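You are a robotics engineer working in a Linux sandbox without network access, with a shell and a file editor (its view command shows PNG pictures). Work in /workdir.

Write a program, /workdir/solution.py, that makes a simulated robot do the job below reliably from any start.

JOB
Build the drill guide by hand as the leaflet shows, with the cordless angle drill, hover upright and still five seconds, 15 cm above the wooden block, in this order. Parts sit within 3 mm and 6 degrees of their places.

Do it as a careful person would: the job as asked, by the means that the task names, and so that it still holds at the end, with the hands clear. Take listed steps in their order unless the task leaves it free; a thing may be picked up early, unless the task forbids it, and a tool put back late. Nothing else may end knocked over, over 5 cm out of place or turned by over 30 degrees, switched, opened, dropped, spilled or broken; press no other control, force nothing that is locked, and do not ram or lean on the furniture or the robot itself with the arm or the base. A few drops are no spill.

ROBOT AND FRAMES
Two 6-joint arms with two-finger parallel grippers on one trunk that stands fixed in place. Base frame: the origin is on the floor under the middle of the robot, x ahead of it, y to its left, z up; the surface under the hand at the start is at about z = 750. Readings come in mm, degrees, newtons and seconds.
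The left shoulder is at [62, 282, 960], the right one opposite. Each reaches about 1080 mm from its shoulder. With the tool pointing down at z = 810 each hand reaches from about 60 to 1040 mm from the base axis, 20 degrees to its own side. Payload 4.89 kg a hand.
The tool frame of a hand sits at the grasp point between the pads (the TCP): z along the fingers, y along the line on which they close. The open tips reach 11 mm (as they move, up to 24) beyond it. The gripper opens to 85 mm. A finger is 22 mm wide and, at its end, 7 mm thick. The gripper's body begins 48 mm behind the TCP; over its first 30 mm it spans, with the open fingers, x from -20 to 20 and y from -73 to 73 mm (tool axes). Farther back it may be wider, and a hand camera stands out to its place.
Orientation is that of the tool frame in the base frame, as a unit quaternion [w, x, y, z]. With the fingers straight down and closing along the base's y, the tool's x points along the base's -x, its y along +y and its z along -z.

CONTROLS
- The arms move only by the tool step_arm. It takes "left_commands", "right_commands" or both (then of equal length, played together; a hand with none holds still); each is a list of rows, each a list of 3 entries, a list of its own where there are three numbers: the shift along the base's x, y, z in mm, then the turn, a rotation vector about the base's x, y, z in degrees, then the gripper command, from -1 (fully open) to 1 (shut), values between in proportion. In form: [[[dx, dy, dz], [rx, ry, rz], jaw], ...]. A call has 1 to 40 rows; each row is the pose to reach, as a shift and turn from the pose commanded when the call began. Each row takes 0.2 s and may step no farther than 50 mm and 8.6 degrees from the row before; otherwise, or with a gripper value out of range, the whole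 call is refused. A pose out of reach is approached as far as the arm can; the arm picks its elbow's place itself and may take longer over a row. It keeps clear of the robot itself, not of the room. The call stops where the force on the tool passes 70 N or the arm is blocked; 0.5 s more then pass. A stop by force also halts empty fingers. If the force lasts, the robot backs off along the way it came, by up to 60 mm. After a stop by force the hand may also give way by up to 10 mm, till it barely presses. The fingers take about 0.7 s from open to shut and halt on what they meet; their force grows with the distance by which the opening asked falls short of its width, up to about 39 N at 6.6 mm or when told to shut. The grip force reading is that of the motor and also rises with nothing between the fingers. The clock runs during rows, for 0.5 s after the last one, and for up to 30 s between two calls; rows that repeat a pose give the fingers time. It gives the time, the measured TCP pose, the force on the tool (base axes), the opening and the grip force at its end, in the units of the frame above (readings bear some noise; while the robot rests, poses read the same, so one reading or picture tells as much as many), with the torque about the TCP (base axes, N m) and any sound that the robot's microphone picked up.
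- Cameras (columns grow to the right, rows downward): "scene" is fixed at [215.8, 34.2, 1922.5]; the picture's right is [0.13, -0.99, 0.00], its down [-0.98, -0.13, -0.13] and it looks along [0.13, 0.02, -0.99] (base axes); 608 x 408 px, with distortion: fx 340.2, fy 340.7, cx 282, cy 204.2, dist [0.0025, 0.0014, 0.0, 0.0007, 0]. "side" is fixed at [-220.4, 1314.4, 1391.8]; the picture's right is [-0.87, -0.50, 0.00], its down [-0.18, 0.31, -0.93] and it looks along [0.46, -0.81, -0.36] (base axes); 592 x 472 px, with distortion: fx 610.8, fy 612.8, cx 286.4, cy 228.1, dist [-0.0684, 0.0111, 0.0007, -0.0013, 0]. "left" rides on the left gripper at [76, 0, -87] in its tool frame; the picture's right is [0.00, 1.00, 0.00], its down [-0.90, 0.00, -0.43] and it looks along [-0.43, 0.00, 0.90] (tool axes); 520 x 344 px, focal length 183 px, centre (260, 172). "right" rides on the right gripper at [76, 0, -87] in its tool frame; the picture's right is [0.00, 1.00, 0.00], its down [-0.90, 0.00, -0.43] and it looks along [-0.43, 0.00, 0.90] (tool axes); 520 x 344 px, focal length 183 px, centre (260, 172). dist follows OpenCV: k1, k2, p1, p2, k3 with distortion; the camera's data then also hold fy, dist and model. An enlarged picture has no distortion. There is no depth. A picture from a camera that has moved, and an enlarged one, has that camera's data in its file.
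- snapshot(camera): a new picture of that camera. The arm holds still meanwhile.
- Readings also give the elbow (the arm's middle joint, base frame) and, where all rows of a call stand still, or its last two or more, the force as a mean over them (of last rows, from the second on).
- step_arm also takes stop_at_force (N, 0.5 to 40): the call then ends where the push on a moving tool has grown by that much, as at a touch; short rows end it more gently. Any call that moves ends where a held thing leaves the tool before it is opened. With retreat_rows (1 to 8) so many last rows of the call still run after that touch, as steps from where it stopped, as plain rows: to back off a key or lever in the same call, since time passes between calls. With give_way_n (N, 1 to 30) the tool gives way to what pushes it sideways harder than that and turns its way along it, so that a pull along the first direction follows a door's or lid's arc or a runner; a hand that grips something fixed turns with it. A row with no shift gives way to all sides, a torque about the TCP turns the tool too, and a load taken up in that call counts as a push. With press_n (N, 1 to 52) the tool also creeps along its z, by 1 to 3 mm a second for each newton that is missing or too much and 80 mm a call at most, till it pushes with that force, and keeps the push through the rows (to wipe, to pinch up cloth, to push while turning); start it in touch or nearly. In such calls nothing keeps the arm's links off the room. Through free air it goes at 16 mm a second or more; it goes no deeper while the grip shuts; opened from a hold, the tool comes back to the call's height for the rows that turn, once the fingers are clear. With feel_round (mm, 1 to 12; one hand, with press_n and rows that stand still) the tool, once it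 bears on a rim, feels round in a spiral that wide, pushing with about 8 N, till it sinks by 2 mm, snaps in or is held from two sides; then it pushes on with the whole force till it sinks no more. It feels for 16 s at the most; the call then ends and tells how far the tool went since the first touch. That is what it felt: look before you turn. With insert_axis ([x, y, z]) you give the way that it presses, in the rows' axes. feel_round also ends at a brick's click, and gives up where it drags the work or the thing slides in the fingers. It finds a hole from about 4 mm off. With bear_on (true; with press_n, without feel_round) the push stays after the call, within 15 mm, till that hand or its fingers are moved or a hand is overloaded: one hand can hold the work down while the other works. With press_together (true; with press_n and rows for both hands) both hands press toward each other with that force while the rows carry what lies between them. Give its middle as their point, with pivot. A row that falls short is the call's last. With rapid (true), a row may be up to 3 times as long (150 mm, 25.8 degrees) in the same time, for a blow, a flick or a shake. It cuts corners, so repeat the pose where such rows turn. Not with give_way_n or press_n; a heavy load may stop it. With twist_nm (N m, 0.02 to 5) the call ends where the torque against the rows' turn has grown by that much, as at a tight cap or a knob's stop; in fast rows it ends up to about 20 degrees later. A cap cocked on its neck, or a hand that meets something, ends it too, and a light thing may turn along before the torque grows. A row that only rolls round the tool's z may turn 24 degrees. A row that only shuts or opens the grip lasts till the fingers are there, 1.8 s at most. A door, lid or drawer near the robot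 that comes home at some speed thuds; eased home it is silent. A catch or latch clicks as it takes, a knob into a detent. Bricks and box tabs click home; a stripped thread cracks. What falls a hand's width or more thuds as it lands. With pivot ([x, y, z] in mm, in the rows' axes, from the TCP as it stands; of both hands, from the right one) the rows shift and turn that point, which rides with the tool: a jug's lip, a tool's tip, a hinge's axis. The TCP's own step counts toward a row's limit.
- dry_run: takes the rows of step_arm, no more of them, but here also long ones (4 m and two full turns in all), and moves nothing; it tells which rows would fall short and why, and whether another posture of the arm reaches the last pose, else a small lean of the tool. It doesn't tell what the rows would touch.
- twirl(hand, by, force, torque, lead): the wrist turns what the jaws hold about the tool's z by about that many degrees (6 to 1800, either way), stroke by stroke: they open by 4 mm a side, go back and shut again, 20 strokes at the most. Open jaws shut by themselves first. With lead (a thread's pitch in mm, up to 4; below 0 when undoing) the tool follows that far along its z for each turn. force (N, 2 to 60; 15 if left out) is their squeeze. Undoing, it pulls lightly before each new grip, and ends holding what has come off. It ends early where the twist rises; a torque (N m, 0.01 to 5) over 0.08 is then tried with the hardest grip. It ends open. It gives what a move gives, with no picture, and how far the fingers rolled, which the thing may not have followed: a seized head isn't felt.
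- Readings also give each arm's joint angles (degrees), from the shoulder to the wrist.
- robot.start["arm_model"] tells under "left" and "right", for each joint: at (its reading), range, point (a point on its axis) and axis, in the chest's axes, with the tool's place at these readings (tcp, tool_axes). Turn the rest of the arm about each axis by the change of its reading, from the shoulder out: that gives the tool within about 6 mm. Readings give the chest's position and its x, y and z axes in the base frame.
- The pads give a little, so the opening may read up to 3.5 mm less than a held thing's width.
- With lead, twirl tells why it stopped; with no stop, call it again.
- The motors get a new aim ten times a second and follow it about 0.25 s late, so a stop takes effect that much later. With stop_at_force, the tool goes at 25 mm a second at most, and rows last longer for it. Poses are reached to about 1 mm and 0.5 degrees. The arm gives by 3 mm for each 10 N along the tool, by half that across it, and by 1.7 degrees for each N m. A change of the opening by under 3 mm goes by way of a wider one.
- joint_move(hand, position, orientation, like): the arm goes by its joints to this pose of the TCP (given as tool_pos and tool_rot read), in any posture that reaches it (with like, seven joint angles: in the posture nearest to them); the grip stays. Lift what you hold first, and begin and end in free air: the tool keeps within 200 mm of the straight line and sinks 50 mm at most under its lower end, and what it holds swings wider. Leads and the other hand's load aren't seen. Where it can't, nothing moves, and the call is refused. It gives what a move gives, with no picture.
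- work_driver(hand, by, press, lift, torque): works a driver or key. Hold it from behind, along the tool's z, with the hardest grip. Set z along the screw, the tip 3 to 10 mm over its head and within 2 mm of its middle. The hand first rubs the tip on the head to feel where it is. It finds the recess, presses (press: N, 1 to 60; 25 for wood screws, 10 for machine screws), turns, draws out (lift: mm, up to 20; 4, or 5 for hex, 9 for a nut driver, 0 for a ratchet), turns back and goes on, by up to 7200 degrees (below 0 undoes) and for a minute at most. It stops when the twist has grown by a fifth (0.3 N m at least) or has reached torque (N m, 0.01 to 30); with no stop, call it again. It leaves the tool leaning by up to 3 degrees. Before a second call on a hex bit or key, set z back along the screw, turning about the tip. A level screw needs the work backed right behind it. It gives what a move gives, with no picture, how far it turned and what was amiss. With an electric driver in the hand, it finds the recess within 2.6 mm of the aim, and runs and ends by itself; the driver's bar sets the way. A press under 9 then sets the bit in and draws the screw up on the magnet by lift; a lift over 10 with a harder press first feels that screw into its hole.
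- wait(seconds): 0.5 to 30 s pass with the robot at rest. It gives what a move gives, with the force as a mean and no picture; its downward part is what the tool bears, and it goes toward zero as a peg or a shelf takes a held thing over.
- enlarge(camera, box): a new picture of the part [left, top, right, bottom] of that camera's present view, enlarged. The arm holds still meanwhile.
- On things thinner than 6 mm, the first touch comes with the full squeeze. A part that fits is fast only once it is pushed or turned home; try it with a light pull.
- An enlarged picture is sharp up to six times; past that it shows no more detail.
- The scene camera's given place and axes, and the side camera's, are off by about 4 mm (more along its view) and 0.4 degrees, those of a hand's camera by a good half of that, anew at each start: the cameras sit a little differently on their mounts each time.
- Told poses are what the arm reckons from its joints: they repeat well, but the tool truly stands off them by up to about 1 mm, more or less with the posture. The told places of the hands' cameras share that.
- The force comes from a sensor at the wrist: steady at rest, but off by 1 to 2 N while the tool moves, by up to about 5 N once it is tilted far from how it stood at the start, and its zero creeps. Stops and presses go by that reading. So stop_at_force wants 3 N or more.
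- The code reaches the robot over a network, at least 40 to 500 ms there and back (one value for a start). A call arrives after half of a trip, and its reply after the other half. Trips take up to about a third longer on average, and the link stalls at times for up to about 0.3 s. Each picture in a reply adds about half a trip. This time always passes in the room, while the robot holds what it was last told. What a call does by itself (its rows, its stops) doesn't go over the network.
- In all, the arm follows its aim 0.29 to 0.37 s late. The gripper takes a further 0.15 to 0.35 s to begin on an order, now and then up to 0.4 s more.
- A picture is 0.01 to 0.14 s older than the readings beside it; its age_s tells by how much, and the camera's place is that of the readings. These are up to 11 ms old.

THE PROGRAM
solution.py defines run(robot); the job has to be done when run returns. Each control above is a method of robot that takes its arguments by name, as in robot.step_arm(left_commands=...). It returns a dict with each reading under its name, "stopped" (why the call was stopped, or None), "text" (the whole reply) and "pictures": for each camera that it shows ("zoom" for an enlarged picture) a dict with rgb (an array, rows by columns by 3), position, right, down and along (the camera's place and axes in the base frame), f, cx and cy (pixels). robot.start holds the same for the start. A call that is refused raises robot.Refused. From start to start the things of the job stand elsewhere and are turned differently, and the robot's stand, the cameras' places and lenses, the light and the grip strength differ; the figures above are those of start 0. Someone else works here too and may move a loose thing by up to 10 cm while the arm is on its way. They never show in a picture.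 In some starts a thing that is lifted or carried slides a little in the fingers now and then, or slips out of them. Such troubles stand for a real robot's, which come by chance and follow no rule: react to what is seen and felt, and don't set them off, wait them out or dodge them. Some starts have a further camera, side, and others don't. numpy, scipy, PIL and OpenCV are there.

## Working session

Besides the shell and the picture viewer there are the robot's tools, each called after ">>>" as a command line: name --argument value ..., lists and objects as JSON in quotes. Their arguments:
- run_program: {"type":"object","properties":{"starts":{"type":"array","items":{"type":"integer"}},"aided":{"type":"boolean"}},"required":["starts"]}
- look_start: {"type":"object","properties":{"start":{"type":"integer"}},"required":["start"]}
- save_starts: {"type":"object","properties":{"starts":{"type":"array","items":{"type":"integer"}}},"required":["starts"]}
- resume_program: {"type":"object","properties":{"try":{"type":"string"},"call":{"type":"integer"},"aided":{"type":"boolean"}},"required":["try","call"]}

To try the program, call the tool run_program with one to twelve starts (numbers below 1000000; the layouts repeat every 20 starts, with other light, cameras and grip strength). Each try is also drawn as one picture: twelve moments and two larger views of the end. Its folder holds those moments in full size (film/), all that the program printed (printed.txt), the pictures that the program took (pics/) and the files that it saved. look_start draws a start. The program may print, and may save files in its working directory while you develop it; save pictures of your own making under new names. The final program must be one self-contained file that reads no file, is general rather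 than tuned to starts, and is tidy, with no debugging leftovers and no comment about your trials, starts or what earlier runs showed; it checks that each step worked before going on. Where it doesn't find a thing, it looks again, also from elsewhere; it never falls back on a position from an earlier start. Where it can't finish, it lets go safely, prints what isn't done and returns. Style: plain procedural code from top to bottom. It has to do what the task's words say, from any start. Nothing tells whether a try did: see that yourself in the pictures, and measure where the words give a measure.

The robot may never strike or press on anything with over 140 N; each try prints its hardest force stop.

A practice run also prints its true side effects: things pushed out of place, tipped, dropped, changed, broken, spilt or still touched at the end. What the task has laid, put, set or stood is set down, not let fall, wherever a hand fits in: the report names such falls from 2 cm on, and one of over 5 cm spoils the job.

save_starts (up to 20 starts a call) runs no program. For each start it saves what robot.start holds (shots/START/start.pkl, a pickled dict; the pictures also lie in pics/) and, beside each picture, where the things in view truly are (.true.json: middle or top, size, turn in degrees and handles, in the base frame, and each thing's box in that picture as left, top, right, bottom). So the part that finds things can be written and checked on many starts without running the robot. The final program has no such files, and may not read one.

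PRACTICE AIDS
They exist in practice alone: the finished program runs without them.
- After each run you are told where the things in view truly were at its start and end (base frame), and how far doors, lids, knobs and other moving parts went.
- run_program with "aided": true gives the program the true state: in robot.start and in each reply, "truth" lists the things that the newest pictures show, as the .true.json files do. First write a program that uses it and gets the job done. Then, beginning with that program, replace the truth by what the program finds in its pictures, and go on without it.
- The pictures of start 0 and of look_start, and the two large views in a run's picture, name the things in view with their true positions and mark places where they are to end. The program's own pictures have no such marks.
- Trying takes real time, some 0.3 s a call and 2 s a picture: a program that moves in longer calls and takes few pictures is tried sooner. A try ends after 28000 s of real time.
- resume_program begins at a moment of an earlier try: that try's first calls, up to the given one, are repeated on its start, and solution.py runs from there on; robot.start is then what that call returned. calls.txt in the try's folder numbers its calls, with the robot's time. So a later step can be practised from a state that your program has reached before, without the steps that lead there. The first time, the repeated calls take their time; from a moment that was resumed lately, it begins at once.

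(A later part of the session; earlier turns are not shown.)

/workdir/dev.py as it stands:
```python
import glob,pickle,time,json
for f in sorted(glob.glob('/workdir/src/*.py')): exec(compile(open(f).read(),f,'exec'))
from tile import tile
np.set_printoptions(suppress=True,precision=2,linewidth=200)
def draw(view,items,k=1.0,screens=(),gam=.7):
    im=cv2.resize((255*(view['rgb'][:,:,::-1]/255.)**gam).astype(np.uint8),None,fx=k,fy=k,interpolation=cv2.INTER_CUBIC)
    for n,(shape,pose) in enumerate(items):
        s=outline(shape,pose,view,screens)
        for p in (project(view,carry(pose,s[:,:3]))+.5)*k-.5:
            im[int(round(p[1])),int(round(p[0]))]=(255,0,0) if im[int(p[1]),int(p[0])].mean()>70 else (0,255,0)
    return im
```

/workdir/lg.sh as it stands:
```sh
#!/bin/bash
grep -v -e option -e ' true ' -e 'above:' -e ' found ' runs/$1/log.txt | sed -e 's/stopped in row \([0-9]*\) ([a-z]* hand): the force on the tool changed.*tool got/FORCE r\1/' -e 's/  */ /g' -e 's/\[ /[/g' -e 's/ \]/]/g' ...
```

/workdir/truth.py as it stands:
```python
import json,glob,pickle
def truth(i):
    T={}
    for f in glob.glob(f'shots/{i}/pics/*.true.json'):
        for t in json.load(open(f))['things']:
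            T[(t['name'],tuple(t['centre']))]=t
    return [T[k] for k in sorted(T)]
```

```bash
cd /workdir && cat src/i_measure.py src/z_dev.py
```

```text
# ---------------------------------------------------------------- measuring from close by

def hole_pixels(view, block):
    """The middles of the block's two holes in a view, or None where they aren't both clear."""
    single, pixels = dict(BLOCK_HOLES, holes=[(0, 0, 0, 6)]), []
    for *centre, _ in BLOCK_HOLES["holes"]:
        guess = slide_to_edges(single, block @ pose_of(centre), [view], 12)[0]
        pose, score = fit(single, guess, [view], (3, 3, 0.01, 0.01, 0.01, 0.01), 1.5, slack=0.001)
        if score < 0.6:
            return None
        pixels.append(project(view, pose[:3, 3]))
    return np.array(pixels)


def calibrate(job, hand):
    """Find how the hand's camera truly sits, by viewing the block's holes from many sides."""
    block, holes = the(job, "block"), np.array(BLOCK_HOLES["holes"])[:, :3]
    area = carry(block["pose"], corners([box((-100, 100), (-22, 22), (0, 1))]))
    poses, _, cost = view_poses(job, hand, area, others(job, block), (210, 280, 380))
    roll = solve_arm(job["arm"][hand], poses)[0][:, 5]
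    cost[np.abs(roll) > 125] = np.inf
    chosen, turns = [int(np.argmin(cost + np.abs(roll) / 100))], Rotation.from_matrix(poses[:, :3, :3])
    while len(chosen) < 7:
        novelty = np.min([np.degrees((turns * turns[i].inv()).magnitude()) / 2 + angle_to(poses[:, :3, 2], poses[i, :3, 2])
                          for i in chosen], axis=0)
        chosen.append(int(np.argmin(cost - novelty / 25)))
    sightings = []
    for i in sorted(chosen, key=lambda i: roll[i]):
        if travel(job, hand, poses[i]):
            view = look(job, hand, area)
            sightings.append((view, hole_pixels(view, block["pose"])))
    sightings = [(view, pixels) for view, pixels in sightings if pixels is not None]
    require(len(sightings) >= 5, "the block's holes aren't where they were seen")

    def misses(x):
        fix, points = pose_of(x[:3], turn(x[3:6])), carry(flat_pose(*x[6:]), holes)
        each = [(project(dict(view, pose=view["told"] @ fix), points) - pixels) / view["f"] * 250 for view, pixels in sightings]
        return np.r_[np.ravel(each), 0.1 * x[:3] / 3, 0.1 * x[3:6] / 0.3]

    result = least_squares(misses, np.r_[np.zeros(6), block["pose"][:3, 3], yaw_of(block["pose"])])
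    say(job, "cal", hand, len(sightings), result.x, np.abs(result.fun).max().round(2), result.fun.std().round(2))  #DEV
    require(np.abs(result.fun).max() < 0.9, "the views of the block's holes disagree")
    job["fix"][hand] = pose_of(result.x[:3], turn(result.x[3:6]))
    job["levels"][hand] = result.x[8] - BLOCK_HEIGHT
    set_level(job, job["levels"][hand])
    block["pose"] = flat_pose(*result.x[6:])


def set_level(job, level):
    """Take the work top to be at this height, with all that stands on it."""
    for thing in job["things"]:
        thing["pose"] = shifted(thing["pose"], (level - job["sheet"]) * UP)
    job["sheet"] = level


def use_hand(job, hand):
    require(park(job, other_hand(hand)), "the other hand can't get out of the way")
    job["hand"] = hand
    set_level(job, job["levels"].get(hand, job["sheet"]))


def close_views(job, hand, points, area, screens, count, distances, slant):
    """Pictures of an area from different sides, about slant degrees off the vertical, with these points in sight."""
    poses, directions, cost = view_poses(job, hand, points, screens, distances)
    cost += (np.abs(angle_to(directions, UP) - slant) / 15) ** 2
    views = []
    for _ in range(count):
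        i = go_to_best(job, hand, poses, cost + joint_travel(job, hand, poses) / 90)
        require(i is not None, "there is no clear way to look from close by")
        views.append(look(job, hand, area))
        cost += 4 * np.clip(1 - angle_to(directions, directions[i]) / 45, 0, 1)
    return views


def measure_loose(job, hand, thing):
    """Pin down a loose thing's pose from two close views."""
    kind, shape, screens = thing["kind"], SHAPES[thing["kind"]], others(job, thing)
    area = points = corners(solids_of(thing), 6)
    points[:, 2] = np.maximum(points[:, 2], thing["pose"][2, 3] + 1)
    if kind == "bar":
        guesses, distances = [thing["pose"] @ pose_of((slide, 0, 0)) for slide in (-PITCH, 0, PITCH)], (220, 280, 380)
    elif kind == "drill":
        guesses, distances = [thing["pose"] @ flat_pose(0, 0, 0, yaw) for yaw in range(-12, 13, 2)], (380, 450, 520)
    else:
        place = resting_places(job, carry(thing["pose"], [(shape["seat"] + shape["head"]) / 2 * UP]))[0]
        guesses, distances = stances(shape, place), (170, 230, 320, 430)
        area, points = around(place), skin(solids_of(thing), 20)
    job["tag"] = "loose " + kind  #DEV
    views = close_views(job, hand, points, area, screens, 2, distances, 30)
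    pose, score = best_fit(kind, guesses, views, screens, 8, 0.4)
    say(job, "loose", kind, brief(pose), round(score, 2), "was", brief(thing["pose"]))  #DEV
    require(score > least_score(kind), "the %s isn't where it was seen" % kind)
    thing.update({"pose": pose, "measured by": hand})


def still_there(job, hand, thing):
    """Whether a thing just ahead of the fingers is where it is taken to be."""
    shape, area, screens = SHAPES[thing["kind"]], corners(solids_of(thing), 6), others(job, thing)
    job["tag"] = "pre " + thing["kind"]  #DEV
    if thing["kind"] == "drill":
        views = [look(job, side, corners(solids_of(thing), 70)) for side in HANDS]
        near, far = (slide_to_edges(shape, thing["pose"], views, reach, screens, 3)[1] for reach in (6, 102))
        say(job, "pre drill", round(near, 2), round(far, 2))  #DEV
        return near > 0.85 * far
    score = fit(shape, thing["pose"], [look(job, hand, area)], (0.5, 0.5, 0.5, 0.3, 0.3, 0.3), 2, None, screens, 0.2)[1]
    say(job, "pre", round(score, 2))  #DEV
    return score > 0.7 * least_score(thing["kind"])


def fitted_parts(job, kind=None):
    return [thing for thing in job["things"] if "slot" in thing and kind in (None, thing["kind"])]


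def move_block(job, pose):
    """The block lies level at this pose, with what has been built on it."""
    block, pose = the(job, "block"), flat_pose(*pose[:3, 3], yaw_of(pose))
    for thing in fitted_parts(job):
        thing["pose"] = pose @ np.linalg.inv(block["pose"]) @ thing["pose"]
    block["pose"] = pose


def seat_pose(job, kind, slot):
    """Where a part belongs. The slot counts hole pitches from the middle of the guide."""
    block = the(job, "block")["pose"]
    if kind == "post":
        return block @ pose_of((slot * PITCH, 0, -SHAPES["post"]["seat"]))
    if kind == "bar":
        a, b = (post["pose"][:2, 3] for post in sorted(fitted_parts(job, "post"), key=lambda post: post["slot"]))
        return flat_pose(*(a + b) / 2, block[2, 3] + 27, np.degrees(np.arctan2(*(b - a)[::-1])))
    bar = fitted_parts(job, "bar")[0]["pose"]
    along = np.sign(bar[:3, 0] @ block[:3, 0]) * slot * PITCH
    return flat_pose(*carry(bar, (along, 0, 7))[:2], block[2, 3] + 34 - SHAPES[kind]["seat"], yaw_of(block))


def fit_on_block(job, thing, view):
    """Fit the block's open holes, or a part that sits on it, holding it level at its height."""
    shape, held = BLOCK_HOLES if thing["kind"] == "block" else SHAPES[thing["kind"]], job["held"]
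    screens = others(job, thing) + placed(SHAPES[held["kind"]]["solids"], view["tool"] @ held["grip"])
    guess = slide_to_edges(shape, thing["pose"], [view], 9, screens)[0]
    pose, score = fit(shape, guess, [view], (2, 2, 0.15, 0.15, 0.15, 1), 2, screens=screens, slack=0.1)
    say(job, "seat", thing["kind"], (pose - thing["pose"])[:3, 3], round(score, 2))  #DEV
    require(score > least_score(thing["kind"]), "the %s isn't where it was" % thing["kind"])
    return pose


def measure_seat(job, hand, kind):
    """Look again at what the part in the hand goes into or onto."""
    block = the(job, "block")
    bearers = [block] if kind == "post" else fitted_parts(job, "post" if kind == "bar" else "bar")
    heights, slant = {"post": ((1, 2), 15), "bar": ((22, 47), 25)}.get(kind, ((35, 36), 15))
    points = carry(block["pose"], skin([box((-102, 102), (-22, 22), heights)], 25))
    job["tag"] = "seat " + kind  #DEV
    view = close_views(job, hand, points, points, others(job, *fitted_parts(job)), 1, (200, 250, 330, 420), slant)[0]
    poses = [fit_on_block(job, thing, view) for thing in bearers]
    move_block(job, poses[0] @ np.linalg.inv(bearers[0]["pose"]) @ block["pose"])
    for thing, pose in zip(bearers, poses):
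        thing["pose"] = flat_pose(*pose[:3, 3], yaw_of(pose))


def part_in_hand(thing, view):
    """The pose of a held part: as it was, unless its outline fits clearly better after a slide or a swing."""
    shape, tool = SHAPES[thing["kind"]], view["tool"]
    pads = tool @ pose_of((fingertip(thing["width"]) - 8) * UP)
    kept, kept_score = fit(shape, tool @ thing["grip"], [view], (0.5, 0.7, 0.4, 0.7, 1.5, 0.7), 2, pads, slack=0.01)
    swung = [slide_to_edges(shape, nudged(kept, pads, (0, 0, 0, 0, swing, 0)), [view], 10, plane=tool[:3, ::2].T)
             for swing in range(-24, 25, 4)]
    start = max(swung, key=lambda result: result[1])[0]
    free, free_score = max((fit(shape, guess, [view], (4, 0.7, 4, 0.7, 8, 0.7), 3, pads, slack=0.01)
                            for guess in (kept, start)), key=lambda result: result[1])
    thing["note"] = "%.2f %.2f %s" % (kept_score, free_score, "FREE" * bool(free_score > kept_score + 0.06))  #DEV
    return free if free_score > kept_score + 0.06 else kept


def drill_in_hand(drill, view):
    """The pose of the held drill, by matching its surface with how it looked when it had just been gripped."""
    first, grip = drill["gripped"] = drill["gripped"] or (view, drill["grip"])
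    solids = placed(SHAPES["drill"]["solids"], grip)
    points = skin(solids, 5)
    points = points[~hidden(solids + placed(first["screens"], np.linalg.inv(first["tool"])), points, CAMERA_MOUNT[:3, 3])]
    slips = np.array([pose_of((x, 0, z), turn((0, swing, 0)))
                      for x, z, swing in itertools.product(range(-16, 17, 2), repeat=3)])
    before = seen_at(first, agreement(first, 2), carry(first["tool"], points))
    merit = np.nansum(before * seen_at(view, agreement(view, 2), carry(view["tool"] @ slips, points)), axis=(1, 2))
    drill["note"] = "%.2f" % (merit.max() / np.nansum(before ** 2))  #DEV
    return view["tool"] @ slips[merit.argmax()] @ grip


def measure_held(job, hand):
    """See how the thing sits between the pads now."""
    check_hold(job)
    thing = job["held"]
    job["tag"] = "held " + thing["kind"]  #DEV
    view = look(job, hand, corners(placed(SHAPES[thing["kind"]]["solids"], tool_pose(job, hand) @ thing["grip"]), 8))
    pose = drill_in_hand(thing, view) if thing["kind"] == "drill" else part_in_hand(thing, view)
    say(job, "held", delta(view["tool"], pose, thing["grip"]), thing["note"])  #DEV
    thing["grip"] = np.linalg.inv(view["tool"]) @ pose


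def sits_in_place(job, thing, views):
    pose, score = fit(SHAPES[thing["kind"]], thing["pose"], views, (1.5, 1.5, 1, 1, 1, 0.5), 2.5, screens=others(job, thing))
    distance, angle = gap_between(pose, thing["pose"])
    say(job, "sits", thing["kind"], pose[:3, 3] - thing["pose"][:3, 3], round(angle, 1), round(score, 2))  #DEV
    return score > 0.6 * least_score(thing["kind"]) and distance < 3 and angle < 6


def inspect_guide(job):
    """Look the guide over from two sides. A part that doesn't show in its place is to be looked for elsewhere."""
    points = np.concatenate([skin(solids_of(thing), 20) for thing in fitted_parts(job)])
    points = points[points[:, 2] > the(job, "block")["pose"][2, 3] + 1]
    job["tag"] = "inspect"  #DEV
    views = close_views(job, job["hand"], points, points.mean(0) + 1.2 * (points - points.mean(0)),
                        others(job, *fitted_parts(job)), 2, (220, 280, 360), 40)
    in_sight = [thing for thing in fitted_parts(job) if thing["kind"] != "post" or not fitted_parts(job, "bar")]
    amiss = []
    for thing in in_sight:
        doubted = not sits_in_place(job, thing, views)
        amiss += [thing["kind"]] * (doubted and not thing.get("doubted"))
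        thing["doubted"] = doubted
    require(not amiss, "not seen in its place: " + ", ".join(amiss))




import pickle, copy, time  #DEV
np.set_printoptions(suppress=True, precision=2, linewidth=200)
def say(job, *a):
    job.setdefault("lines", job["now"].setdefault("lines", [])).append("%5.0f #%d " % (job["now"].get("time", 0), len(job["log"]) - 1) + " ".join(str(x) for x in a))
def brief(p):
    if p is None: return "None"
    return "(%.1f %.1f %.1f y%.1f l%.1f)" % (*p[:3, 3], yaw_of(p) if lean_of(p) < 60 else np.degrees(np.arctan2(p[1, 2], p[0, 2])), lean_of(p))
def delta(tool, pose, grip):
    g = np.linalg.inv(tool) @ pose
    return np.r_[g[:3, 3] - grip[:3, 3], turn_vector(g[:3, :3] @ grip[:3, :3].T)].round(1)
def plain(t):
    return t and {k: v for k, v in t.items() if k != "gripped"}
def log_view(job, view):
    job["log"].append(dict(view, tag=job.get("tag"), things=[plain(t) for t in job["things"]], held=plain(job["held"]), truth=job.get("truth"), sheet=job["sheet"], opening=opening(job, view["hand"])))
def show_truth(job, names):
    if not job["robot"].start.get("truth"): return
    T = {}
    for cam in ("scene", "left", "right"):
        for t in job["robot"].snapshot(camera=cam).get("truth") or []:
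            T[(t["name"], tuple(t["centre"]))] = t
    for t in T.values():
        if any(n in t["name"] for n in names) and "leaflet" not in t["name"]: say(job, "      true", t["name"], t["centre"], t.get("yaw"), t.get("tilt"), t.get("foot_top_z"), t.get("now", ""))
def save_log(job):
    open("log.txt", "w").write("\n".join(job["now"].get("lines", [])) + "\n")
    pickle.dump({k: job.get(k) for k in ("log", "lens", "arm", "levels", "plywood", "fence", "fix")}, open("log.pkl", "wb"))
def from_truth(T):
    out = []
    for t in T:
        n, c = t["name"], np.array(t["centre"], float)
        kind = {"guide post": "post", "black drill bushing": "black bushing", "gold drill bushing": "gold bushing", "guide bar": "bar", "wooden block": "block", "guide parts board": "board", "cordless angle drill": "drill"}.get(n)
        if kind is None: continue
        if kind == "block": p = flat_pose(c[0], c[1], 851, t["yaw"] - 90) @ pose_of((18.3, 11, 0))
        elif kind == "board": p = flat_pose(c[0], c[1], 762, t["yaw"])
        elif kind == "drill": p = flat_pose(c[0], c[1], 762, t["yaw"]) @ pose_of((2.5, 0, 0))
        elif kind == "bar": p = flat_pose(*c, t["yaw"])
        else: p = pose_of(c) @ pose_of((0, 0, -SHAPES[kind]["length"] / 2))
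        out.append({"kind": kind, "pose": p, "misses": [], "t": t})
    return out
```

```bash
cd /workdir && cat src/j_job.py; cat t12.py kin.py ed.py
```

```text
# ---------------------------------------------------------------- the steps of the job

def back_off(job, hand):
    move_straight(job, hand, job["aim"][hand] @ pose_of(-STAND_OFF * UP), 14)


def take(job, plan):
    """Grip a measured thing and lift it clear."""
    thing, hand = plan["thing"], plan["hand"]
    require("tool" in plan, "no hand can get at the " + thing["kind"])
    tool, wide = thing["pose"] @ plan["tool"], plan["width"] + 2 * plan["gap"]
    say(job, "take", thing["kind"], hand, "z", tool[:3, 2], "in part", plan["tool"][:3, 2], "w", plan["width"], "gap", plan["gap"], "cost", round(plan["cost"], 2), "to", plan["goal"].get("slot", brief(plan["goal"]["pose"])))  #DEV
    set_fingers(job, hand, wide)
    require(travel(job, hand, tool @ pose_of(-STAND_OFF * UP)), "there is no clear way to the " + thing["kind"])
    require(still_there(job, hand, thing), "the %s has been moved" % thing["kind"])
    if move_straight(job, hand, tool, 8, stop_at_force=6):
        back_off(job, hand)
        raise RuntimeError("the fingers met something on the way to the " + thing["kind"])
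    width = set_fingers(job, hand, *np.arange(wide - 4, plan["width"] - 9, -4), 0)
    say(job, "   width", width, job["now"][hand + "_gripper_force"], job["now"][hand + "_force"])  #DEV
    if abs(width + 1.5 - plan["width"]) > (7 if thing["kind"] == "drill" else 4):
        set_fingers(job, hand, max(wide, width + 2 * RELEASE_GAP))
        back_off(job, hand)
        raise RuntimeError("the fingers missed the " + thing["kind"])
    thing.update({"grip": np.linalg.inv(tool_pose(job, hand)) @ thing["pose"], "width": width, "gripped": None,
                  "measured by": None})
    job["held"] = thing
    measure_held(job, hand)
    move_straight(job, hand, shifted(job["aim"][hand], 45 * UP), 10)
    measure_held(job, hand)


def study(job, things, goal_lists):
    """Choose the one of these things that can best be brought to a goal, measure it, and return the plan."""
    for _ in range(4):
        plan = choose_plan(job, things, goal_lists)
        thing, hand = plan["thing"], plan["hand"]
        things, job["at work"] = [thing], (thing["kind"], hand)
        use_hand(job, hand)
        if thing.get("measured by") == hand:
            break
        measure_loose(job, hand, thing)
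    return plan


def let_go(job, hand):
    thing, job["held"] = job["held"], None
    thing["pose"] = tool_pose(job, hand) @ thing["grip"]
    gap = 16 if thing["kind"] == "drill" else RELEASE_GAP
    set_fingers(job, hand, thing["width"] - 2, thing["width"] + 4, thing["width"] + 1.5 + 2 * gap)
    back_off(job, hand)


def tool_for(job, hand, goal, near=None):
    """The tool pose that has the held thing at the goal, or at a turn of it that is as good."""
    thing = job["held"]
    tools = np.array([goal @ spin @ np.linalg.inv(thing["grip"]) for spin in spins_of(thing["kind"])])
    if near is not None:
        return min(tools, key=lambda tool: gap_between(tool, near)[1])
    for leeway in (0, 2, 5, 10):
        cost = cost_of_arriving(job, hand, thing, pose_of(leeway * UP) @ tools, thing["width"])
        if np.isfinite(cost.min()):
            return tools[np.argmin(cost + joint_travel(job, hand, tools) / 200)]
    raise RuntimeError("the %s can't be brought to its place in this grip" % thing["kind"])


def lower_to_touch(job, hand, tool, force, beyond):
    """Go down to this pose and beyond, till the held thing bears on something. Returns how far above it that is."""
    before = job["now"][hand + "_force"][2]
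    stopped = move_straight(job, hand, shifted(tool, -beyond * UP), 4, stop_at_force=force)
    say(job, "   down: miss", tool_pose(job, hand)[:3, 3] - tool[:3, 3], job["now"][hand + "_force"], "before", before)  #DEV
    check_hold(job)
    require(stopped or job["now"][hand + "_force"][2] - before > 2.5, "nothing was felt under the " + job["held"]["kind"])
    return tool_pose(job, hand)[2, 3] - tool[2, 3]


def set_down(job, hand, tool):
    """Set the held thing down where this tool pose has it, and let go once it bears there."""
    thing = job["held"]
    goal = tool @ thing["grip"]
    require(travel(job, hand, shifted(tool, 45 * UP)), "there is no clear way to set the %s down" % thing["kind"])
    measure_held(job, hand)
    tool = goal @ np.linalg.inv(thing["grip"])
    if not move_straight(job, hand, shifted(tool, 12 * UP), 6, stop_at_force=7):
        lower_to_touch(job, hand, tool, 12 if thing["kind"] == "drill" else 4, 12)
    let_go(job, hand)


def push_home(job, hand, tool, depth):
    """Lower the held part into its seat, which is this deep. Returns whether it went all the way."""
    end = shifted(tool, short_of_seat(job["held"], job["held"]["grip"]) * UP)
    move_straight(job, hand, shifted(tool, (depth + 4) * UP), 8)
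    short = lower_to_touch(job, hand, end, 7, 4)
    if 4 < short and end[2, 3] + short < tool[2, 3] + depth - 4:
        short = lower_to_touch(job, hand, end, 12, 4)
    return short <= 4


def insert(job, hand, thing, slot):
    kind, tool = thing["kind"], None
    depth = 24.0 if kind == "bar" else SHAPES[kind]["seat"]
    for offset in (0, 0, 1.3, -1.3):
        measure_seat(job, hand, kind)
        seat = seat_pose(job, kind, slot)
        tool = tool_for(job, hand, shifted(seat, short_of_seat(thing, thing["grip"]) * UP), tool)
        require(travel(job, hand, shifted(tool, (depth + 22) * UP)), "the %s didn't get to the guide" % kind)
        measure_held(job, hand)
        tool = tool_for(job, hand, seat, tool)
        if push_home(job, hand, shifted(tool, offset * unit(np.cross(tool[:3, 1], UP))), depth):
            break
        move_straight(job, hand, shifted(job["aim"][hand], (tool[2, 3] + depth + 25 - job["aim"][hand][2, 3]) * UP), 6)
        measure_held(job, hand)
    else:
        raise RuntimeError("the %s doesn't go in" % kind)
    let_go(job, hand)
    thing.update(pose=seat, slot=slot)
    job.update(failed=[], hovered=False)
    job["tag"] = "after " + kind  #DEV
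    if not sits_in_place(job, thing, [look(job, hand, corners(solids_of(thing), 8))]):
        inspect_guide(job)


def open_slots(job, kind):
    return [slot for slot in SLOTS[kind] if slot not in [thing["slot"] for thing in fitted_parts(job, kind)]]


def carry_out(job, plan):
    take(job, plan)
    hand, thing, goal = plan["hand"], plan["thing"], plan["goal"]
    if "slot" in goal:
        insert(job, hand, thing, goal["slot"])
    else:
        set_down(job, hand, tool_for(job, hand, goal["pose"]))
        thing["pose"] = goal["pose"]


def fit_part(job, kind):
    """Fit a loose part; those that lie go first. Where no grip allows that, move it, or the drill beside it."""
    loose = [thing for thing in job["things"] if thing["kind"] == kind and "slot" not in thing]
    require(loose, "no loose %s was found" % kind)
    loose = [thing for thing in loose if lean_of(thing["pose"]) > 45] or loose
    seats = [{"pose": seat_pose(job, kind, slot), "cost": 0.0, "slot": slot} for slot in open_slots(job, kind)]
    goal_lists, drill = [seats, *stopovers(job, kind)], the(job, "drill")
    by_drill = job["drill's place"] is None and all(gap_between(thing["pose"], drill["pose"])[0] < 300 for thing in loose)
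    if by_drill and (len(job["failed"]) > 2 or "tool" not in choose_plan(job, loose, goal_lists)):
        plan = study(job, [drill], [places_aside(job, drill)])
        job["drill's place"] = drill["pose"]
    else:
        plan = study(job, loose, goal_lists)
    if "tool" in plan or not by_drill:
        carry_out(job, plan)


def put_back(job, hand):
    thing, pose = job["held"], job["held"]["pose"]
    set_down(job, hand, pose @ np.linalg.inv(thing["grip"]))
    thing["pose"] = pose


def hover_drill(job):
    """Hold the drill upright and still over the middle of the block, then put it back."""
    drill, middle = the(job, "drill"), carry(the(job, "block")["pose"], BLOCK_BODY[0][0][:3, 3])
    goals = [{"pose": flat_pose(*middle[:2], job["sheet"] + BLOCK_HEIGHT + HOVER_HEIGHT, yaw_of(drill["pose"]) + yaw),
              "cost": abs(yaw) / 100} for yaw in sorted(range(-90, 91, 15), key=abs)]
    plan = study(job, [drill], [goals])
    take(job, plan)
    hand, goal = plan["hand"], plan["goal"]["pose"]
    if job["drill's place"] is not None:
        drill["pose"] = job["drill's place"]
    for _ in range(4):
        require(travel(job, hand, goal @ np.linalg.inv(drill["grip"])), "the drill didn't get over the block")
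        show_truth(job, ("angle drill", "trigger", "switch", "battery", "block"))  #DEV
        note(job, job["robot"].wait(seconds=HOVER_TIME + 2))
        measure_held(job, hand)
        pose = tool_pose(job, hand) @ drill["grip"]
        say(job, "hover", brief(pose), job["now"][hand + "_force"], opening(job, hand))  #DEV
        job["tag"] = "hover"; look(job, other_hand(hand), np.r_[corners(placed(SHAPES["drill"]["solids"], pose), 10), corners(solids_of(the(job, "block")))])  #DEV
        job["hovered"] = gap_between(pose, goal)[0] < 6 and lean_of(pose) < 3
        if job["hovered"]:
            break
    put_back(job, hand)
    job["drill's place"] = None
    require(still_there(job, hand, drill), "the drill isn't seen where it was put back")
    require(job["hovered"], "the drill didn't stay still in the hand")


def carry_on(job):
    """Look at how things stand, and do what is left of the job."""
    if len(job["levels"]) < len(HANDS):
        find_large_things(job, overview(job))
    for hand in HANDS:
        if hand not in job["levels"]:
            use_hand(job, hand)
            job["tag"] = "cal"  #DEV
            calibrate(job, hand)
    survey(job)
    show_truth(job, ("post", "guide bar", "bushing", "block", "angle drill"))  #DEV
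    for kind in SLOTS:
        for _ in range(2 + 3 * len(SLOTS[kind])):
            if open_slots(job, kind):
                fit_part(job, kind)
        require(not open_slots(job, kind), "the %s can't be got into a grip that fits it" % kind)
    inspect_guide(job)
    if not job["hovered"] or job["drill's place"] is not None:
        hover_drill(job)


def free_hand(job):
    """Rise clear, and put back what is still between the fingers; with no way there, set it down straight below."""
    hand, thing = job["hand"], job["held"]
    if job["aim"][hand][2, 3] < job["sheet"] + 200:
        if thing is None or opening(job, hand) < 3:
            back_off(job, hand)
        else:
            move_straight(job, hand, shifted(job["aim"][hand], 50 * UP), 10, stop_at_force=25)
    if thing is not None and opening(job, hand) >= 3:
        thing["width"] = opening(job, hand)
        if not succeeds(job, put_back, hand) and opening(job, hand) >= 3:
            height = job["aim"][hand][2, 3] - job["sheet"]
            move_straight(job, hand, shifted(job["aim"][hand], -height * UP), 5, stop_at_force=6)
            let_go(job, hand)
    job["held"] = None
    set_fingers(job, hand, FULL_OPENING)


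def succeeds(job, step, *arguments):
    """Do a step, and say what went wrong if it fails."""
    try:
        step(job, *arguments)
    except (RuntimeError, job["robot"].Refused) as trouble:
        print("Trouble:", trouble)
        say(job, "TROUBLE", trouble)  #DEV
        return False
    return True


def run(robot):
    job = new_job(robot)
    try:  #DEV
        work(job)  #DEV
    finally:  #DEV
        save_log(job)  #DEV
def work(job):  #DEV
    for _ in range(ATTEMPTS):
        if succeeds(job, carry_on):
            break
        job["failed"].append(job["at work"])
        succeeds(job, free_hand)
    for hand in HANDS:
        succeeds(job, park, hand)
    left = ["fit the " + kind for kind in SLOTS for _ in open_slots(job, kind)]
    left += ["see the %s in its place" % thing["kind"] for thing in fitted_parts(job) if thing.get("doubted")]
    left += [] if job["hovered"] else ["hover the drill"]
    left += [] if job["drill's place"] is None else ["put the drill back"]
    print("Not done: " + ", ".join(left) if left else "The guide is built, and the drill has hovered over the block.")
import kin
from kin import *
import io,contextlib
_fr=kin.find_route
def why(job,hand,poses,solids,load):
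    ang,chain,play=solve_arm(job['arm'][hand],poses); balls,radii=limb_balls(chain,poses[:,:3,2]); S=solids+surroundings(job,hand)
    f,l,b=hand_solids(opening(job,hand))
    out={'play':play-4,'self':np.min([(np.linalg.norm(balls-carry(poses,p),axis=-1)-radii)[:16].min(0)-75 for p in ((85,0,-100),(0,0,-30))],0),'limb':(distance_to(S,balls[4:])-radii[4:]).min(0)-12}
    for n,p,m in [('body',skin(b,20),9),('link',skin(l,18),4),('fing',skin(f,7),.8)]+([] if load is None else [('load',load,8)]): out[n]=distance_to(S,carry(poses,p)).min(1)-m
    return ang,out
def fr(job,hand,goal,step):
    r=_fr(job,hand,goal,step)
    if r is None:
        a=job['aim'][hand]; ang,o=why(job,hand,np.array([a,goal]),others(job),load_points(job))
        print(hand,a[:3,3].round(),a[:3,2],'->',goal[:3,3].round(),goal[:3,2],ang.round().tolist(),{k:v.round().tolist() for k,v in o.items()},file=sys.stderr)
        for way in [w for _,w in ways_between(job,hand,a,goal)[:44:8]]:
            P=route_poses(way,wrist_path(job,hand,a,goal),20.); ang,o=why(job,hand,P,others(job),load_points(job)); print('    ',{k:(v.min().round(),P[v.argmin(),:3,3].round(),ang[v.argmin()].round()) for k,v in o.items() if v.min()<0},file=sys.stderr)
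    return r
kin.find_route=fr; kin.ATTEMPTS=1
if __name__=='__main__':
  for s in map(int,sys.argv[1:]):
    print(s); job=setup(s%20,'plain' if s<20 else 'drop',s)
    with contextlib.redirect_stdout(io.StringIO()): kin.work(job)
# kinematic planning test without pictures: kin.py MODE layouts...
import sys,glob,pickle,time,json
for f in sorted(glob.glob('/workdir/src/*.py')): exec(compile(open(f).read(),f,'exec'))
from truth import truth
class Fake:
    class Refused(Exception): pass
    def wait(s,seconds): return {}
def put(job,hand,p):
    job['aim'][hand]=p; x,y,z,w=Rotation.from_matrix(p[:3,:3]).as_quat()
    job['now'][hand+'_tool_rot']=[w,x,y,z]; job['now'][hand+'_tool_pos']=p[:3,3]-np.mean(job['offsets'][hand],axis=0)
def play_poses(job,hand,poses,widths=None,**o):
    last=job['aim'][hand]
    for p in poses:
        d,a=gap_between(p,last); assert d<50 and a<8.6,(d,a); last=p
    job['now']['time']+=.2*len(poses)+1
    put(job,hand,poses[-1])
    if widths is not None: job['now'][hand+'_grip_width']=widths[-1] if widths[-1] else [w for w in widths if w][-1]+5
    return None
def look(job,hand,points): return {'tool':tool_pose(job,hand)}
def measure_held(job,hand): pass
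def still_there(*a): return True
def sits_in_place(*a): return True
def fit_on_block(job,thing,view): return thing['pose']
_ml=measure_loose
def measure_loose(job,hand,thing):
    global CUR; CUR=thing; _ml(job,hand,thing)
def best_fit(*a): return CUR['pose'],1
def lower_to_touch(job,hand,tool,f,b): put(job,hand,tool); return 0
def show_truth(*a): pass
def find_large_things(*a): pass
def survey(job): say(job,'views',len(overview(job)))
def calibrate(job,hand): job['levels'][hand]=762.
def setup(i,mode,seed):
    r=Fake(); r.start=pickle.load(open(f'/workdir/shots/{i}/start.pkl','rb')); job=new_job(r); T=truth(i); rng=np.random.default_rng(seed)
    job['things']=from_truth(T)
    sh=[t for t in T if 'plywood' in t['name'] or 'sheet' in t['name']]
    job['plywood']=flat_pose(*sh[0]['centre'][:2],762,sh[0]['yaw']) if sh else the(job,'drill')['pose']@np.linalg.inv(flat_pose(729.1,60.7,762,-65))@flat_pose(581,42,762,90); job['fence']=fence_round(job)
    if not any(t['kind']=='board' for t in job['things']): job['things'].append({'kind':'board','pose':the(job,'drill')['pose']@np.linalg.inv(flat_pose(729.1,60.7,762,-65))@flat_pose(385,-10,762,-90)})
    for k in SLOTS:
        while sum(t['kind']==k for t in job['things'])<len(SLOTS[k]): job['things'].append({'kind':k,'pose':the(job,'drill')['pose']@np.linalg.inv(flat_pose(729.1,60.7,762,-65))@flat_pose(385,-10,762,-90),'t':{'tilt':0}}); job['things'][-1]['pose']=stopovers(job,k)[0][0]['pose']
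    for t in job['things']:
        S=SHAPES[t['kind']]
        if 'profile' not in S: continue
        if t['t']['tilt']>45: t['pose']=stances(S,np.r_[t['t']['centre'][:2],762])[2+int(round((t['t']['yaw']-90)/10))%36]
        elif mode=='drop' and rng.random()<.5:
            for _ in range(99):
                place=np.r_[t['pose'][:2,3]+rng.uniform(-80,80,2),762]; p=stances(S,place)[rng.integers(2,38) if rng.random()<.85 or t['kind']=='post' else 1]
                if distance_to(others(job,t),carry(p,skin(S['solids'],5))).min()>0 and inside_sheet(job,place)>50: t['pose']=p; break
    job['fence']=fence_round(job)
    return job
if __name__=='__main__':
    mode=sys.argv[1]
    for a in sys.argv[2:]:
        s=int(a.rstrip('v')); job=setup(s%20,mode,s); t=time.time(); ATTEMPTS=2
        import io,contextlib
        with contextlib.redirect_stdout(io.StringIO()): work(job)
        L=job['now']['lines']
        if a.endswith('v'): print('\n'.join(L))
        import re
        tk=[re.search(r'take (\w+).* (l|r)\w+ z.* w (\S+) gap (\S+) cost (\S+) to (.*)',l) for l in L if ' take ' in l]
        print(s,'cpu %.0f sim %.0f'%(time.time()-t,job['now']['time']),'OK' if job['hovered'] else 'FAIL',' '.join(m[1][:3]+m[2].upper()+'%.1f'%float(m[5])+('>lie' if re.search('l(80|90)',m[6]) else '>stand' if 'l0.0' in m[6] and m[1]!='drill' else '') for m in tk),[l[6:60] for l in L if 'TROUBLE' in l or ('views' in l and l[-1]!='4')],sum('NO ROUTE' in l for l in L),flush=True)
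import re
def edit(p,*pairs):
    p='/workdir/src/'+p; s=open(p).read()
    for a,b in pairs:
        assert s.count(a)==1,(p,a,s.count(a))
        s=s.replace(a,b)
    open(p,'w').write(s)
def func(p,name,new):
    p='/workdir/src/'+p; s=open(p).read()
    m=re.search(r'^def %s\(.*?(?=^def |\Z)'%name,s,re.S|re.M); assert m,name
    open(p,'w').write(s[:m.start()]+(new.strip('\n')+'\n\n\n' if new else '')+s[m.end():])
```

```bash
cd /workdir && ./lg.sh 010_start13 | head -70; echo ======; ./lg.sh 010_start58 | tail -60 | head -45
```

```text
 56 #12 cal right 7 [-1.04 -0.3 -1.61 0.18 -0.04 0.23 436.56 195.82 850.67 177.97] 0.32 0.13
 97 #19 cal left 7 [1.53 2.51 0.92 -0.02 0.3 -0.02 437.24 194.76 850.07 177.98] 0.27 0.1
 115 #25 spot black [495. 122.5 761.07] 0.47 (494.3 122.1 761.3) 0.57
 115 #27 spot gold [560. 117.5 761.07] 0.63 (560.5 116.2 761.2) 0.63
 115 #29 spot gold [467.5 -7.5 761.07] 0.4 (467.5 -12.0 761.1) 0.62
 115 #31 spot post [427.5 12.5 761.07] 0.39 (427.2 11.8 761.2) 0.48
 115 #33 spot post [380. -162.5 761.07] 0.38 (382.5 -163.3 761.1) 0.52
 142 #35 loose post (427.7 10.9 761.3) 0.49 was (427.2 11.8 761.2)
 142 #35 take post left z [0. 0. -1.] in part [0. 0. -1.] w 21.6 gap 8 cost 0.81 to -2
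 148 #36 pre 0.62
 156 #36 width 21.1 23.4 [-0.5, -0.2, -0.3]
 156 #37 held [0.5 0.1 -0.1 -0.4 0.8 0.] 0.49 0.53 
 158 #38 held [0.1 0.1 -0. -0.2 0.1 0.] 0.53 0.54 
 164 #39 seat block [0.75 -1.17 0.05] 0.91
 167 #40 held [-0. 0. -0. -0. -0. 0.] 0.54 0.55 
 172 #40 stop: FORCE r15 [4.4 0.1] [0.0, 0.1, 1.0]
 172 #40 down: miss [0.05 0.04 0.36] [0.0, 0.1, 1.0] before -1.0
 177 #41 sits post [-0.09 -0.2 0.23] 0.4 0.58
 186 #43 loose post (383.0 -163.9 761.2) 0.51 was (382.5 -163.3 761.1)
 186 #43 take post left z [-0. -0. -1.] in part [0. -0. -1.] w 21.6 gap 8 cost 1.09 to 2
 197 #44 pre 0.58
 204 #44 width 22.1 23.0 [-0.9, 0.5, 0.4]
 204 #45 held [0.6 -0.4 -0.1 0.1 0.9 -0.] 0.52 0.52 
 207 #46 held [0.1 -0.1 -0.1 0.1 0.1 -0.] 0.54 0.55 
 213 #47 seat block [0.03 -0.16 -0.] 0.92
 216 #48 held [0. -0. -0. 0. -0. 0.] 0.57 0.57 
 221 #48 stop: FORCE r15 [4.4 0.2] [-0.3, 0.0, 0.7]
 221 #48 down: miss [-0.25 -0.21 0.37] [-0.3, 0.0, 0.7] before -1.0
 226 #49 sits post [-0.28 0.08 0.3] 0.3 0.57
 240 #51 loose bar (262.4 -34.6 779.5 y-84.7 l40.3) 0.87 was (262.6 -35.0 780.5 y-84.7 l40.0)
 240 #51 TROUBLE no hand can get at the bar
 257 #57 spot black [495. 122.5 761.67] 0.48 (494.2 121.7 761.8) 0.63
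 257 #59 spot gold [527.5 50. 761.67] 0.64 (544.6 67.3 767.2 y-134.5 l79.2) 0.52
 257 #61 spot gold [557.5 115. 761.67] 0.48 (560.3 115.9 761.7) 0.57
 280 #63 loose bar (262.5 -34.5 779.6 y-84.7 l40.3) 0.85 was (262.8 -34.6 780.3 y-84.7 l39.9)
 280 #63 TROUBLE no hand can get at the bar
 298 #69 spot black [495. 122.5 761.67] 0.46 (494.3 121.7 761.8) 0.55
 298 #71 spot gold [527.5 50. 761.67] 0.64 (544.8 67.4 767.5 y-134.4 l79.3) 0.52
 298 #73 spot gold [560. 115. 761.67] 0.62 (560.4 115.7 761.8) 0.64
 321 #75 loose bar (262.5 -34.5 779.5 y-84.7 l40.3) 0.86 was (262.5 -35.0 778.8 y-84.7 l39.9)
 321 #75 TROUBLE no hand can get at the bar
 342 #81 spot black [495. 122.5 761.67] 0.48 (494.2 121.9 761.9) 0.57
 342 #83 spot gold [527.5 50. 761.67] 0.62 (544.8 67.6 767.8 y-134.6 l80.0) 0.52
 342 #85 spot gold [560. 115. 761.67] 0.61 (560.2 115.9 761.8) 0.58
 366 #87 loose bar (262.5 -34.5 779.5 y-84.7 l40.3) 0.86 was (263.0 -35.2 780.3 y-84.7 l39.9)
 366 #87 TROUBLE no hand can get at the bar
 384 #93 spot black [495. 122.5 761.67] 0.48 (494.4 121.8 761.8) 0.57
 384 #95 spot gold [527.5 50. 761.67] 0.63 (544.9 67.5 767.4 y-134.4 l79.5) 0.51
 384 #97 spot gold [560. 115. 761.67] 0.62 (560.5 115.9 761.8) 0.62
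 408 #99 loose bar (262.3 -34.6 779.6 y-84.7 l40.3) 0.86 was (263.0 -34.8 780.4 y-84.7 l40.0)
 408 #99 TROUBLE no hand can get at the bar
 426 #105 spot black [495. 122.5 761.67] 0.46 (494.3 121.9 761.8) 0.57
 426 #107 spot gold [527.5 50. 761.67] 0.64 (544.8 67.7 767.4 y-134.4 l79.4) 0.5
 426 #109 spot gold [560. 115. 761.67] 0.62 (560.4 116.0 761.8) 0.64
 451 #111 loose bar (262.5 -34.4 779.8 y-84.7 l40.4) 0.86 was (262.5 -35.1 778.9 y-84.7 l39.9)
 451 #111 TROUBLE no hand can get at the bar
======
 216 #48 stop: FORCE r6 [34.1 0.2] [-0.1, 0.0, 1.5]
 216 #48 down: miss [0.3 -0.17 30.1] [-0.1, 0.0, 1.5] before -0.2
 219 #49 held [0. -0. -0. 0. 0.1 -0.] 0.52 0.54 
 222 #50 seat block [-0.68 0.09 0.] 0.91
 224 #51 held [0. -0. -0. 0. 0. -0.] 0.51 0.55 
 230 #51 stop: FORCE r16 [4.2 0.1] [0.1, 0.1, 0.8]
 230 #51 down: miss [-0.23 0.4 0.21] [0.1, 0.1, 0.8] before -0.1
 235 #52 sits post [-0.2 0.28 0.43] 0.3 0.53
 243 #54 loose bar (284.2 53.5 779.4 y86.5 l6.4) 0.85 was (285.3 53.6 779.3 y86.9 l6.3)
 243 #54 take bar left z [0.01 -0.11 -0.99] in part [0. 0. -1.] w 36.0 gap 7 cost 1.46 to 0
 248 #55 pre 0.88
 255 #55 width 35.9 33.6 [1.1, -0.1, 0.4]
 255 #56 held [0.5 0.1 -0. -0. 0.1 0.7] 0.87 0.92 
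 258 #57 held [0.1 -0. -0.1 -0. -0.1 -0.] 0.92 0.92 
 264 #58 seat post [-0.83 -0.2 -0.] 0.4
 264 #58 seat post [-0.93 -1.28 -0.01] 0.35
 268 #59 held [0.1 -0. -0. -0. 0.1 -0.] 0.91 0.91 
 273 #59 stop: FORCE r13 [5.3 0.2] [0.6, 0.3, -1.9]
 273 #59 down: miss [-0.02 0. 1.34] [0.6, 0.3, -1.9] before -1.7
 277 #60 sits bar [-0.13 -0.08 1.19] 0.3 0.88
 285 #62 loose black (440.6 -181.5 761.2) 0.69 was (440.7 -183.1 761.1)
 285 #62 take black left z [0. -0. -1.] in part [0. 0. -1.] w 24 gap 8 cost 0.91 to 0
 290 #63 pre 0.81
 297 #63 width 24.0 32.4 [-0.1, 0.5, 1.0]
 297 #64 held [-0.3 -0.1 -0.2 0.1 -0.3 -0.] 0.73 0.75 
 300 #65 held [0.2 -0. -0.1 0. 0.1 0.] 0.78 0.80 
 306 #66 seat bar [-0.02 0.03 0.03] 0.78
 308 #67 held [-0. -0. -0.1 0. -0.1 0.] 0.72 0.74 
 313 #67 stop: FORCE r13 [4.7 0.3] [0.6, 0.2, 1.1]
 313 #67 down: miss [0.41 0.18 0.65] [0.6, 0.2, 1.1] before -0.2
 317 #68 sits black [0.62 0.05 0.63] 0.1 0.81
 326 #70 loose gold (360.2 80.5 760.8) 0.65 was (361.2 80.1 760.8)
 326 #70 take gold left z [-0. 0.26 -0.97] in part [0. 0.26 -0.97] w 20 gap 8 cost 3.26 to -1
 337 #71 pre 0.81
 344 #71 width 19.7 30.2 [0.3, 1.2, 1.4]
 344 #72 held [-0.3 -0.4 0. -0.1 -0.5 0.] 0.49 0.49 
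 347 #73 held [0.1 -0. -0.1 -0. 0.1 0.] 0.59 0.64 
 352 #74 seat bar [1.12 0.15 0.03] 0.81
 356 #75 held [0.1 -0.1 -0.1 0. -0. -0.] 0.64 0.66 
 361 #75 stop: FORCE r13 [4. 0.3] [0.1, 0.1, 1.4]
 361 #75 down: miss [0.27 -0.16 0.03] [0.1, 0.1, 1.4] before 0.5
 366 #76 sits gold [0.01 -0.42 0.11] 0.1 0.88
 384 #78 loose gold (376.9 -195.2 761.7) 0.67 was (373.0 -196.1 761.6)
 384 #78 TROUBLE no hand can get at the gold
 403 #84 spot gold [375. -197.5 761.56] 0.44 (371.7 -196.6 761.4) 0.33
```

```bash
cd /workdir && for s in 4 6 11 42; do echo == $s; grep -n -e TROUBLE -e hover -e 'pre drill' -e 'take drill' -e 'NO ROUTE' runs/010_start$s/log.txt | cut -c1-200; grep -e ' true ' runs/010_start$s/log.txt | tail -3 | cut -c1-200; tail -1 runs/010_start$s/log.txt; done
```

```text
== 4
121:  362 #75 take drill right z [ 0.79  0.35 -0.5 ] in part [ 0.    0.87 -0.5 ] w 50.0 gap 16 cost 10.19 to (520.0 -240.0 761.5 y-95.3 l0.0)
122:  374 #77 pre drill 0.57 0.57
153:  474 #92 take drill left z [ 0.86 -0.07 -0.5 ] in part [ 0.    0.87 -0.5 ] w 50.0 gap 16 cost 4.53 to (557.0 110.3 999.9 y-95.3 l0.0)
154:  482 #94 pre drill 0.45 0.45
165:  509 #97 hover (557.5 110.0 999.6 y-95.1 l0.1) [0.7, 0.3, -14.2] 50.8
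169:  525 #101 pre drill 0.57 0.57
  501 #96       true drill direction switch [558.0, 121.0, 1213.0] None None None -0.0
  501 #96       true two amp-hour battery pack [558.0, 110.0, 1037.0] -94.0 180 [1000.0, 1073.0] 
  501 #96       true drill trigger [557.0, 108.0, 1179.0] None None None -0.0
  525 #101 pre drill 0.57 0.57
== 6
102:  367 #65 TROUBLE the black bushing isn't where it was seen
180:  564 #103 take drill left z [ 0.79  0.36 -0.5 ] in part [ 0.    0.87 -0.5 ] w 50.0 gap 16 cost 3.64 to (700.8 244.7 1000.0 y-64.7 l0.0)
181:  579 #105 pre drill 0.56 0.56
191:  605 #108 hover (700.3 243.6 997.2 y-64.7 l2.2) [0.6, -0.3, -17.5] 50.7
195:  622 #112 pre drill 0.57 0.57
  596 #107       true drill trigger [703.0, 244.0, 1179.0] None None None -0.0
  596 #107       true drill direction switch [697.0, 256.0, 1212.0] None None None -0.0
  596 #107       true two amp-hour battery pack [702.0, 246.0, 1036.0] -65.0 180 [1000.0, 1072.0] 
  622 #112 pre drill 0.57 0.57
== 11
83:  307 #61 TROUBLE the black bushing slipped out
158:  524 #99 take drill right z [ 0.78  0.37 -0.5 ] in part [ 0.    0.87 -0.5 ] w 50.0 gap 16 cost 2.7 to (506.0 58.3 1000.2 y-64.2 l0.0)
159:  534 #101 pre drill 0.6 0.6
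169:  560 #104 hover (506.3 58.3 1000.0 y-64.4 l0.2) [-0.3, 0.6, -13.7] 50.8
173:  576 #108 pre drill 0.57 0.57
  551 #103       true drill trigger [502.0, 56.0, 1181.0] None None None -0.0
  551 #103       true drill direction switch [495.0, 66.0, 1214.0] None None None -0.0
  551 #103       true two amp-hour battery pack [506.0, 60.0, 1038.0] -65.0 178 [1000.0, 1075.0] 
  576 #108 pre drill 0.57 0.57
== 42
101:  330 #68 TROUBLE the black bushing isn't where it was seen
174:  534 #106 take drill left z [ 0.79  0.36 -0.5 ] in part [ 0.    0.87 -0.5 ] w 50.0 gap 16 cost 3.45 to (505.6 208.5 1000.2 y-64.8 l0.0)
175:  545 #108 pre drill 0.6 0.61
186:  569 #111 hover (505.1 208.3 1000.2 y-64.9 l0.3) [3.6, 3.6, -17.8] 50.9
190:  586 #115 pre drill 0.6 0.62
  561 #110       true drill direction switch [496.0, 216.0, 1214.0] None None None -0.0
  561 #110       true two amp-hour battery pack [506.0, 209.0, 1039.0] -64.0 178 [1001.0, 1076.0] 
  561 #110       true drill direction switch [496.0, 216.0, 1215.0] None None None -0.0
  586 #115 pre drill 0.6 0.62
```

```bash
cd /workdir && ./lg.sh 008_start13 | grep -e 'spot gold' -e 'take' -e TROUBLE | head -20; echo; ./lg.sh 010_start6 | grep -e 'black' -e TROUBLE; grep ' true ' runs/010_start6/log.txt | grep black; echo; ./lg.sh 010_start42 | grep -e 'black' -e TROUBLE;  grep ' true ' runs/010_start42/log.txt | grep black; cat moves.py show.py
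```

```text
 120 #26 spot gold [560. 115. 760.31] 0.58 (560.7 115.7 760.5) 0.62
 120 #28 spot gold [467.5 -10. 760.31] 0.33 (467.7 -12.6 760.5) 0.62
 153 #34 take post left tool z [-0. 0. -1.] in part [0. 0. 56.59] [-0. -0. -1.] gap 8 cost 1.09
 201 #42 take post left tool z [0. 0. -1.] in part [-0. 0. 56.59] [0. 0. -1.] gap 8 cost 0.84
 252 #50 take bar left tool z [0.53 0.05 -0.85] in part [-0. 3.2 20.27] [0. -0.14 -0.99] gap 7 cost 3.97
 297 #58 take black left tool z [0. 0.26 -0.97] in part [-0. -5.83 50.5] [0. 0.26 -0.97] gap 8 cost 2.49
 329 #62 TROUBLE the black slipped out
 340 #63 TROUBLE the hands can't get over the work top
 355 #70 spot gold [560. 115. 760.31] 0.57 (560.7 115.8 760.5) 0.63
 355 #72 spot gold [460. -102.5 760.31] 0.47 (456.3 -129.5 766.5 y84.6 l79.8) 0.54
 355 #72 TROUBLE no hand can get at the black
 370 #73 TROUBLE the hands can't get over the work top

 112 #25 spot black [497.5 15. 761.01] 0.49 (499.1 15.9 761.2) 0.58
 367 #65 loose black (490.7 39.8 768.4 y-80.9 l79.6) 0.06 was (499.1 15.9 761.2)
 367 #65 TROUBLE the black isn't where it was seen
 388 #71 spot black [507.5 100. 761.01] 0.5 (507.8 100.3 761.2) 0.58
 414 #77 loose black (507.8 100.2 761.4) 0.68 was (507.8 100.3 761.2)
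 414 #77 take black left z [0. -0. -1.] in part [0. 0. -1.] w 24 gap 8 cost 1.11 to 0
 448 #83 sits black [0.07 0.2 0.54] 0.1 0.82
 556 #101 sits black [-0.05 0.6 0.24] 0.1 0.69
  112 #33       true black drill bushing [500.0, 16.0, 779.0] -80.0 0 [762.0, 797.0] 
  388 #75       true black drill bushing [509.0, 101.0, 779.0] -80.0 0 [762.0, 797.0] 

 114 #25 spot black [547.5 -85. 761.21] 0.33 (546.7 -85.6 761.3) 0.64
 330 #68 loose black (580.8 -80.7 769.1 y-161.1 l80.5) 0.05 was (546.7 -85.6 761.3)
 330 #68 TROUBLE the black isn't where it was seen
 354 #74 spot black [585. -67.5 761.21] 0.28 (586.7 -67.1 761.3) 0.62
 378 #80 loose black (587.5 -66.4 761.6) 0.73 was (586.7 -67.1 761.3)
 378 #80 take black left z [-0. 0. -1.] in part [0. 0. -1.] w 24 gap 8 cost 1.63 to 0
 417 #86 sits black [0.3 0.18 0.26] 0.2 0.73
 526 #104 sits black [-0.09 0.38 0.4] 0.0 0.68
  114 #33       true black drill bushing [548.0, -85.0, 779.0] 39.0 0 [762.0, 797.0] 
  354 #78       true black drill bushing [589.0, -66.0, 779.0] 33.0 0 [762.0, 797.0] 
import pickle,sys,numpy as np
for r in sys.argv[1:]:
    L=pickle.load(open(f'runs/{r}/log.pkl','rb'))['log']; seen=[]
    print(r)
    for i,v in enumerate(L):
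        for t in v['truth'] or []:
            if any(n in t['name'] for n in ('post','guide bar','bushing','block','angle drill','board')):
                k=[s for s in seen if s[0]==t['name'] and np.linalg.norm(np.subtract(s[1],t['centre']))<5]
                if k: k[0][2]=i
                else:
                    if i>8 and t['foot_top_z'][0]<(775 if 'angle' not in t['name'] else 825): print('  ',i,v['tag'],v['hand'],v['tool'][:3,3].round(),t['name'],t['centre'],t['yaw'],t['tilt'],'| last seen',[(s[1],s[2]) for s in seen if s[0]==t['name'] and s[1][2]<810])
                    seen.append([t['name'],t['centre'],i])
# show.py RUN_startN idx... : logged views with the model of the state after them
from dev import *
import sys
def show(args,cols=4,w=480):
    ims=[];names=[]
    for a in args:
        if 'start' in a: L=pickle.load(open(f'runs/{a}/log.pkl','rb'))['log']; continue
        i=int(a); v=L[i]; n=L[min(i+1,len(L)-1)]
        items=[]
        for t in n['things']:
            if n['held'] is not None and t['kind']==n['held']['kind'] and np.allclose(t['pose'],n['held']['pose']) and v['held'] is not None: items.append((SHAPES[t['kind']],v['tool']@t['grip']))
            else: items.append((SHAPES[t['kind']],t['pose']))
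        items=[(s,p) for s,p in items if (p[:3,3]-v['pose'][:3,3])@v['pose'][:3,2]>0 or s is SHAPES['drill']]
        ims.append(draw(v,items,w/520)); names.append(f"{i} {v['tag']}")
    tile(ims,cols=cols,w=w,names=names)
if __name__=='__main__': show(sys.argv[1:])
```

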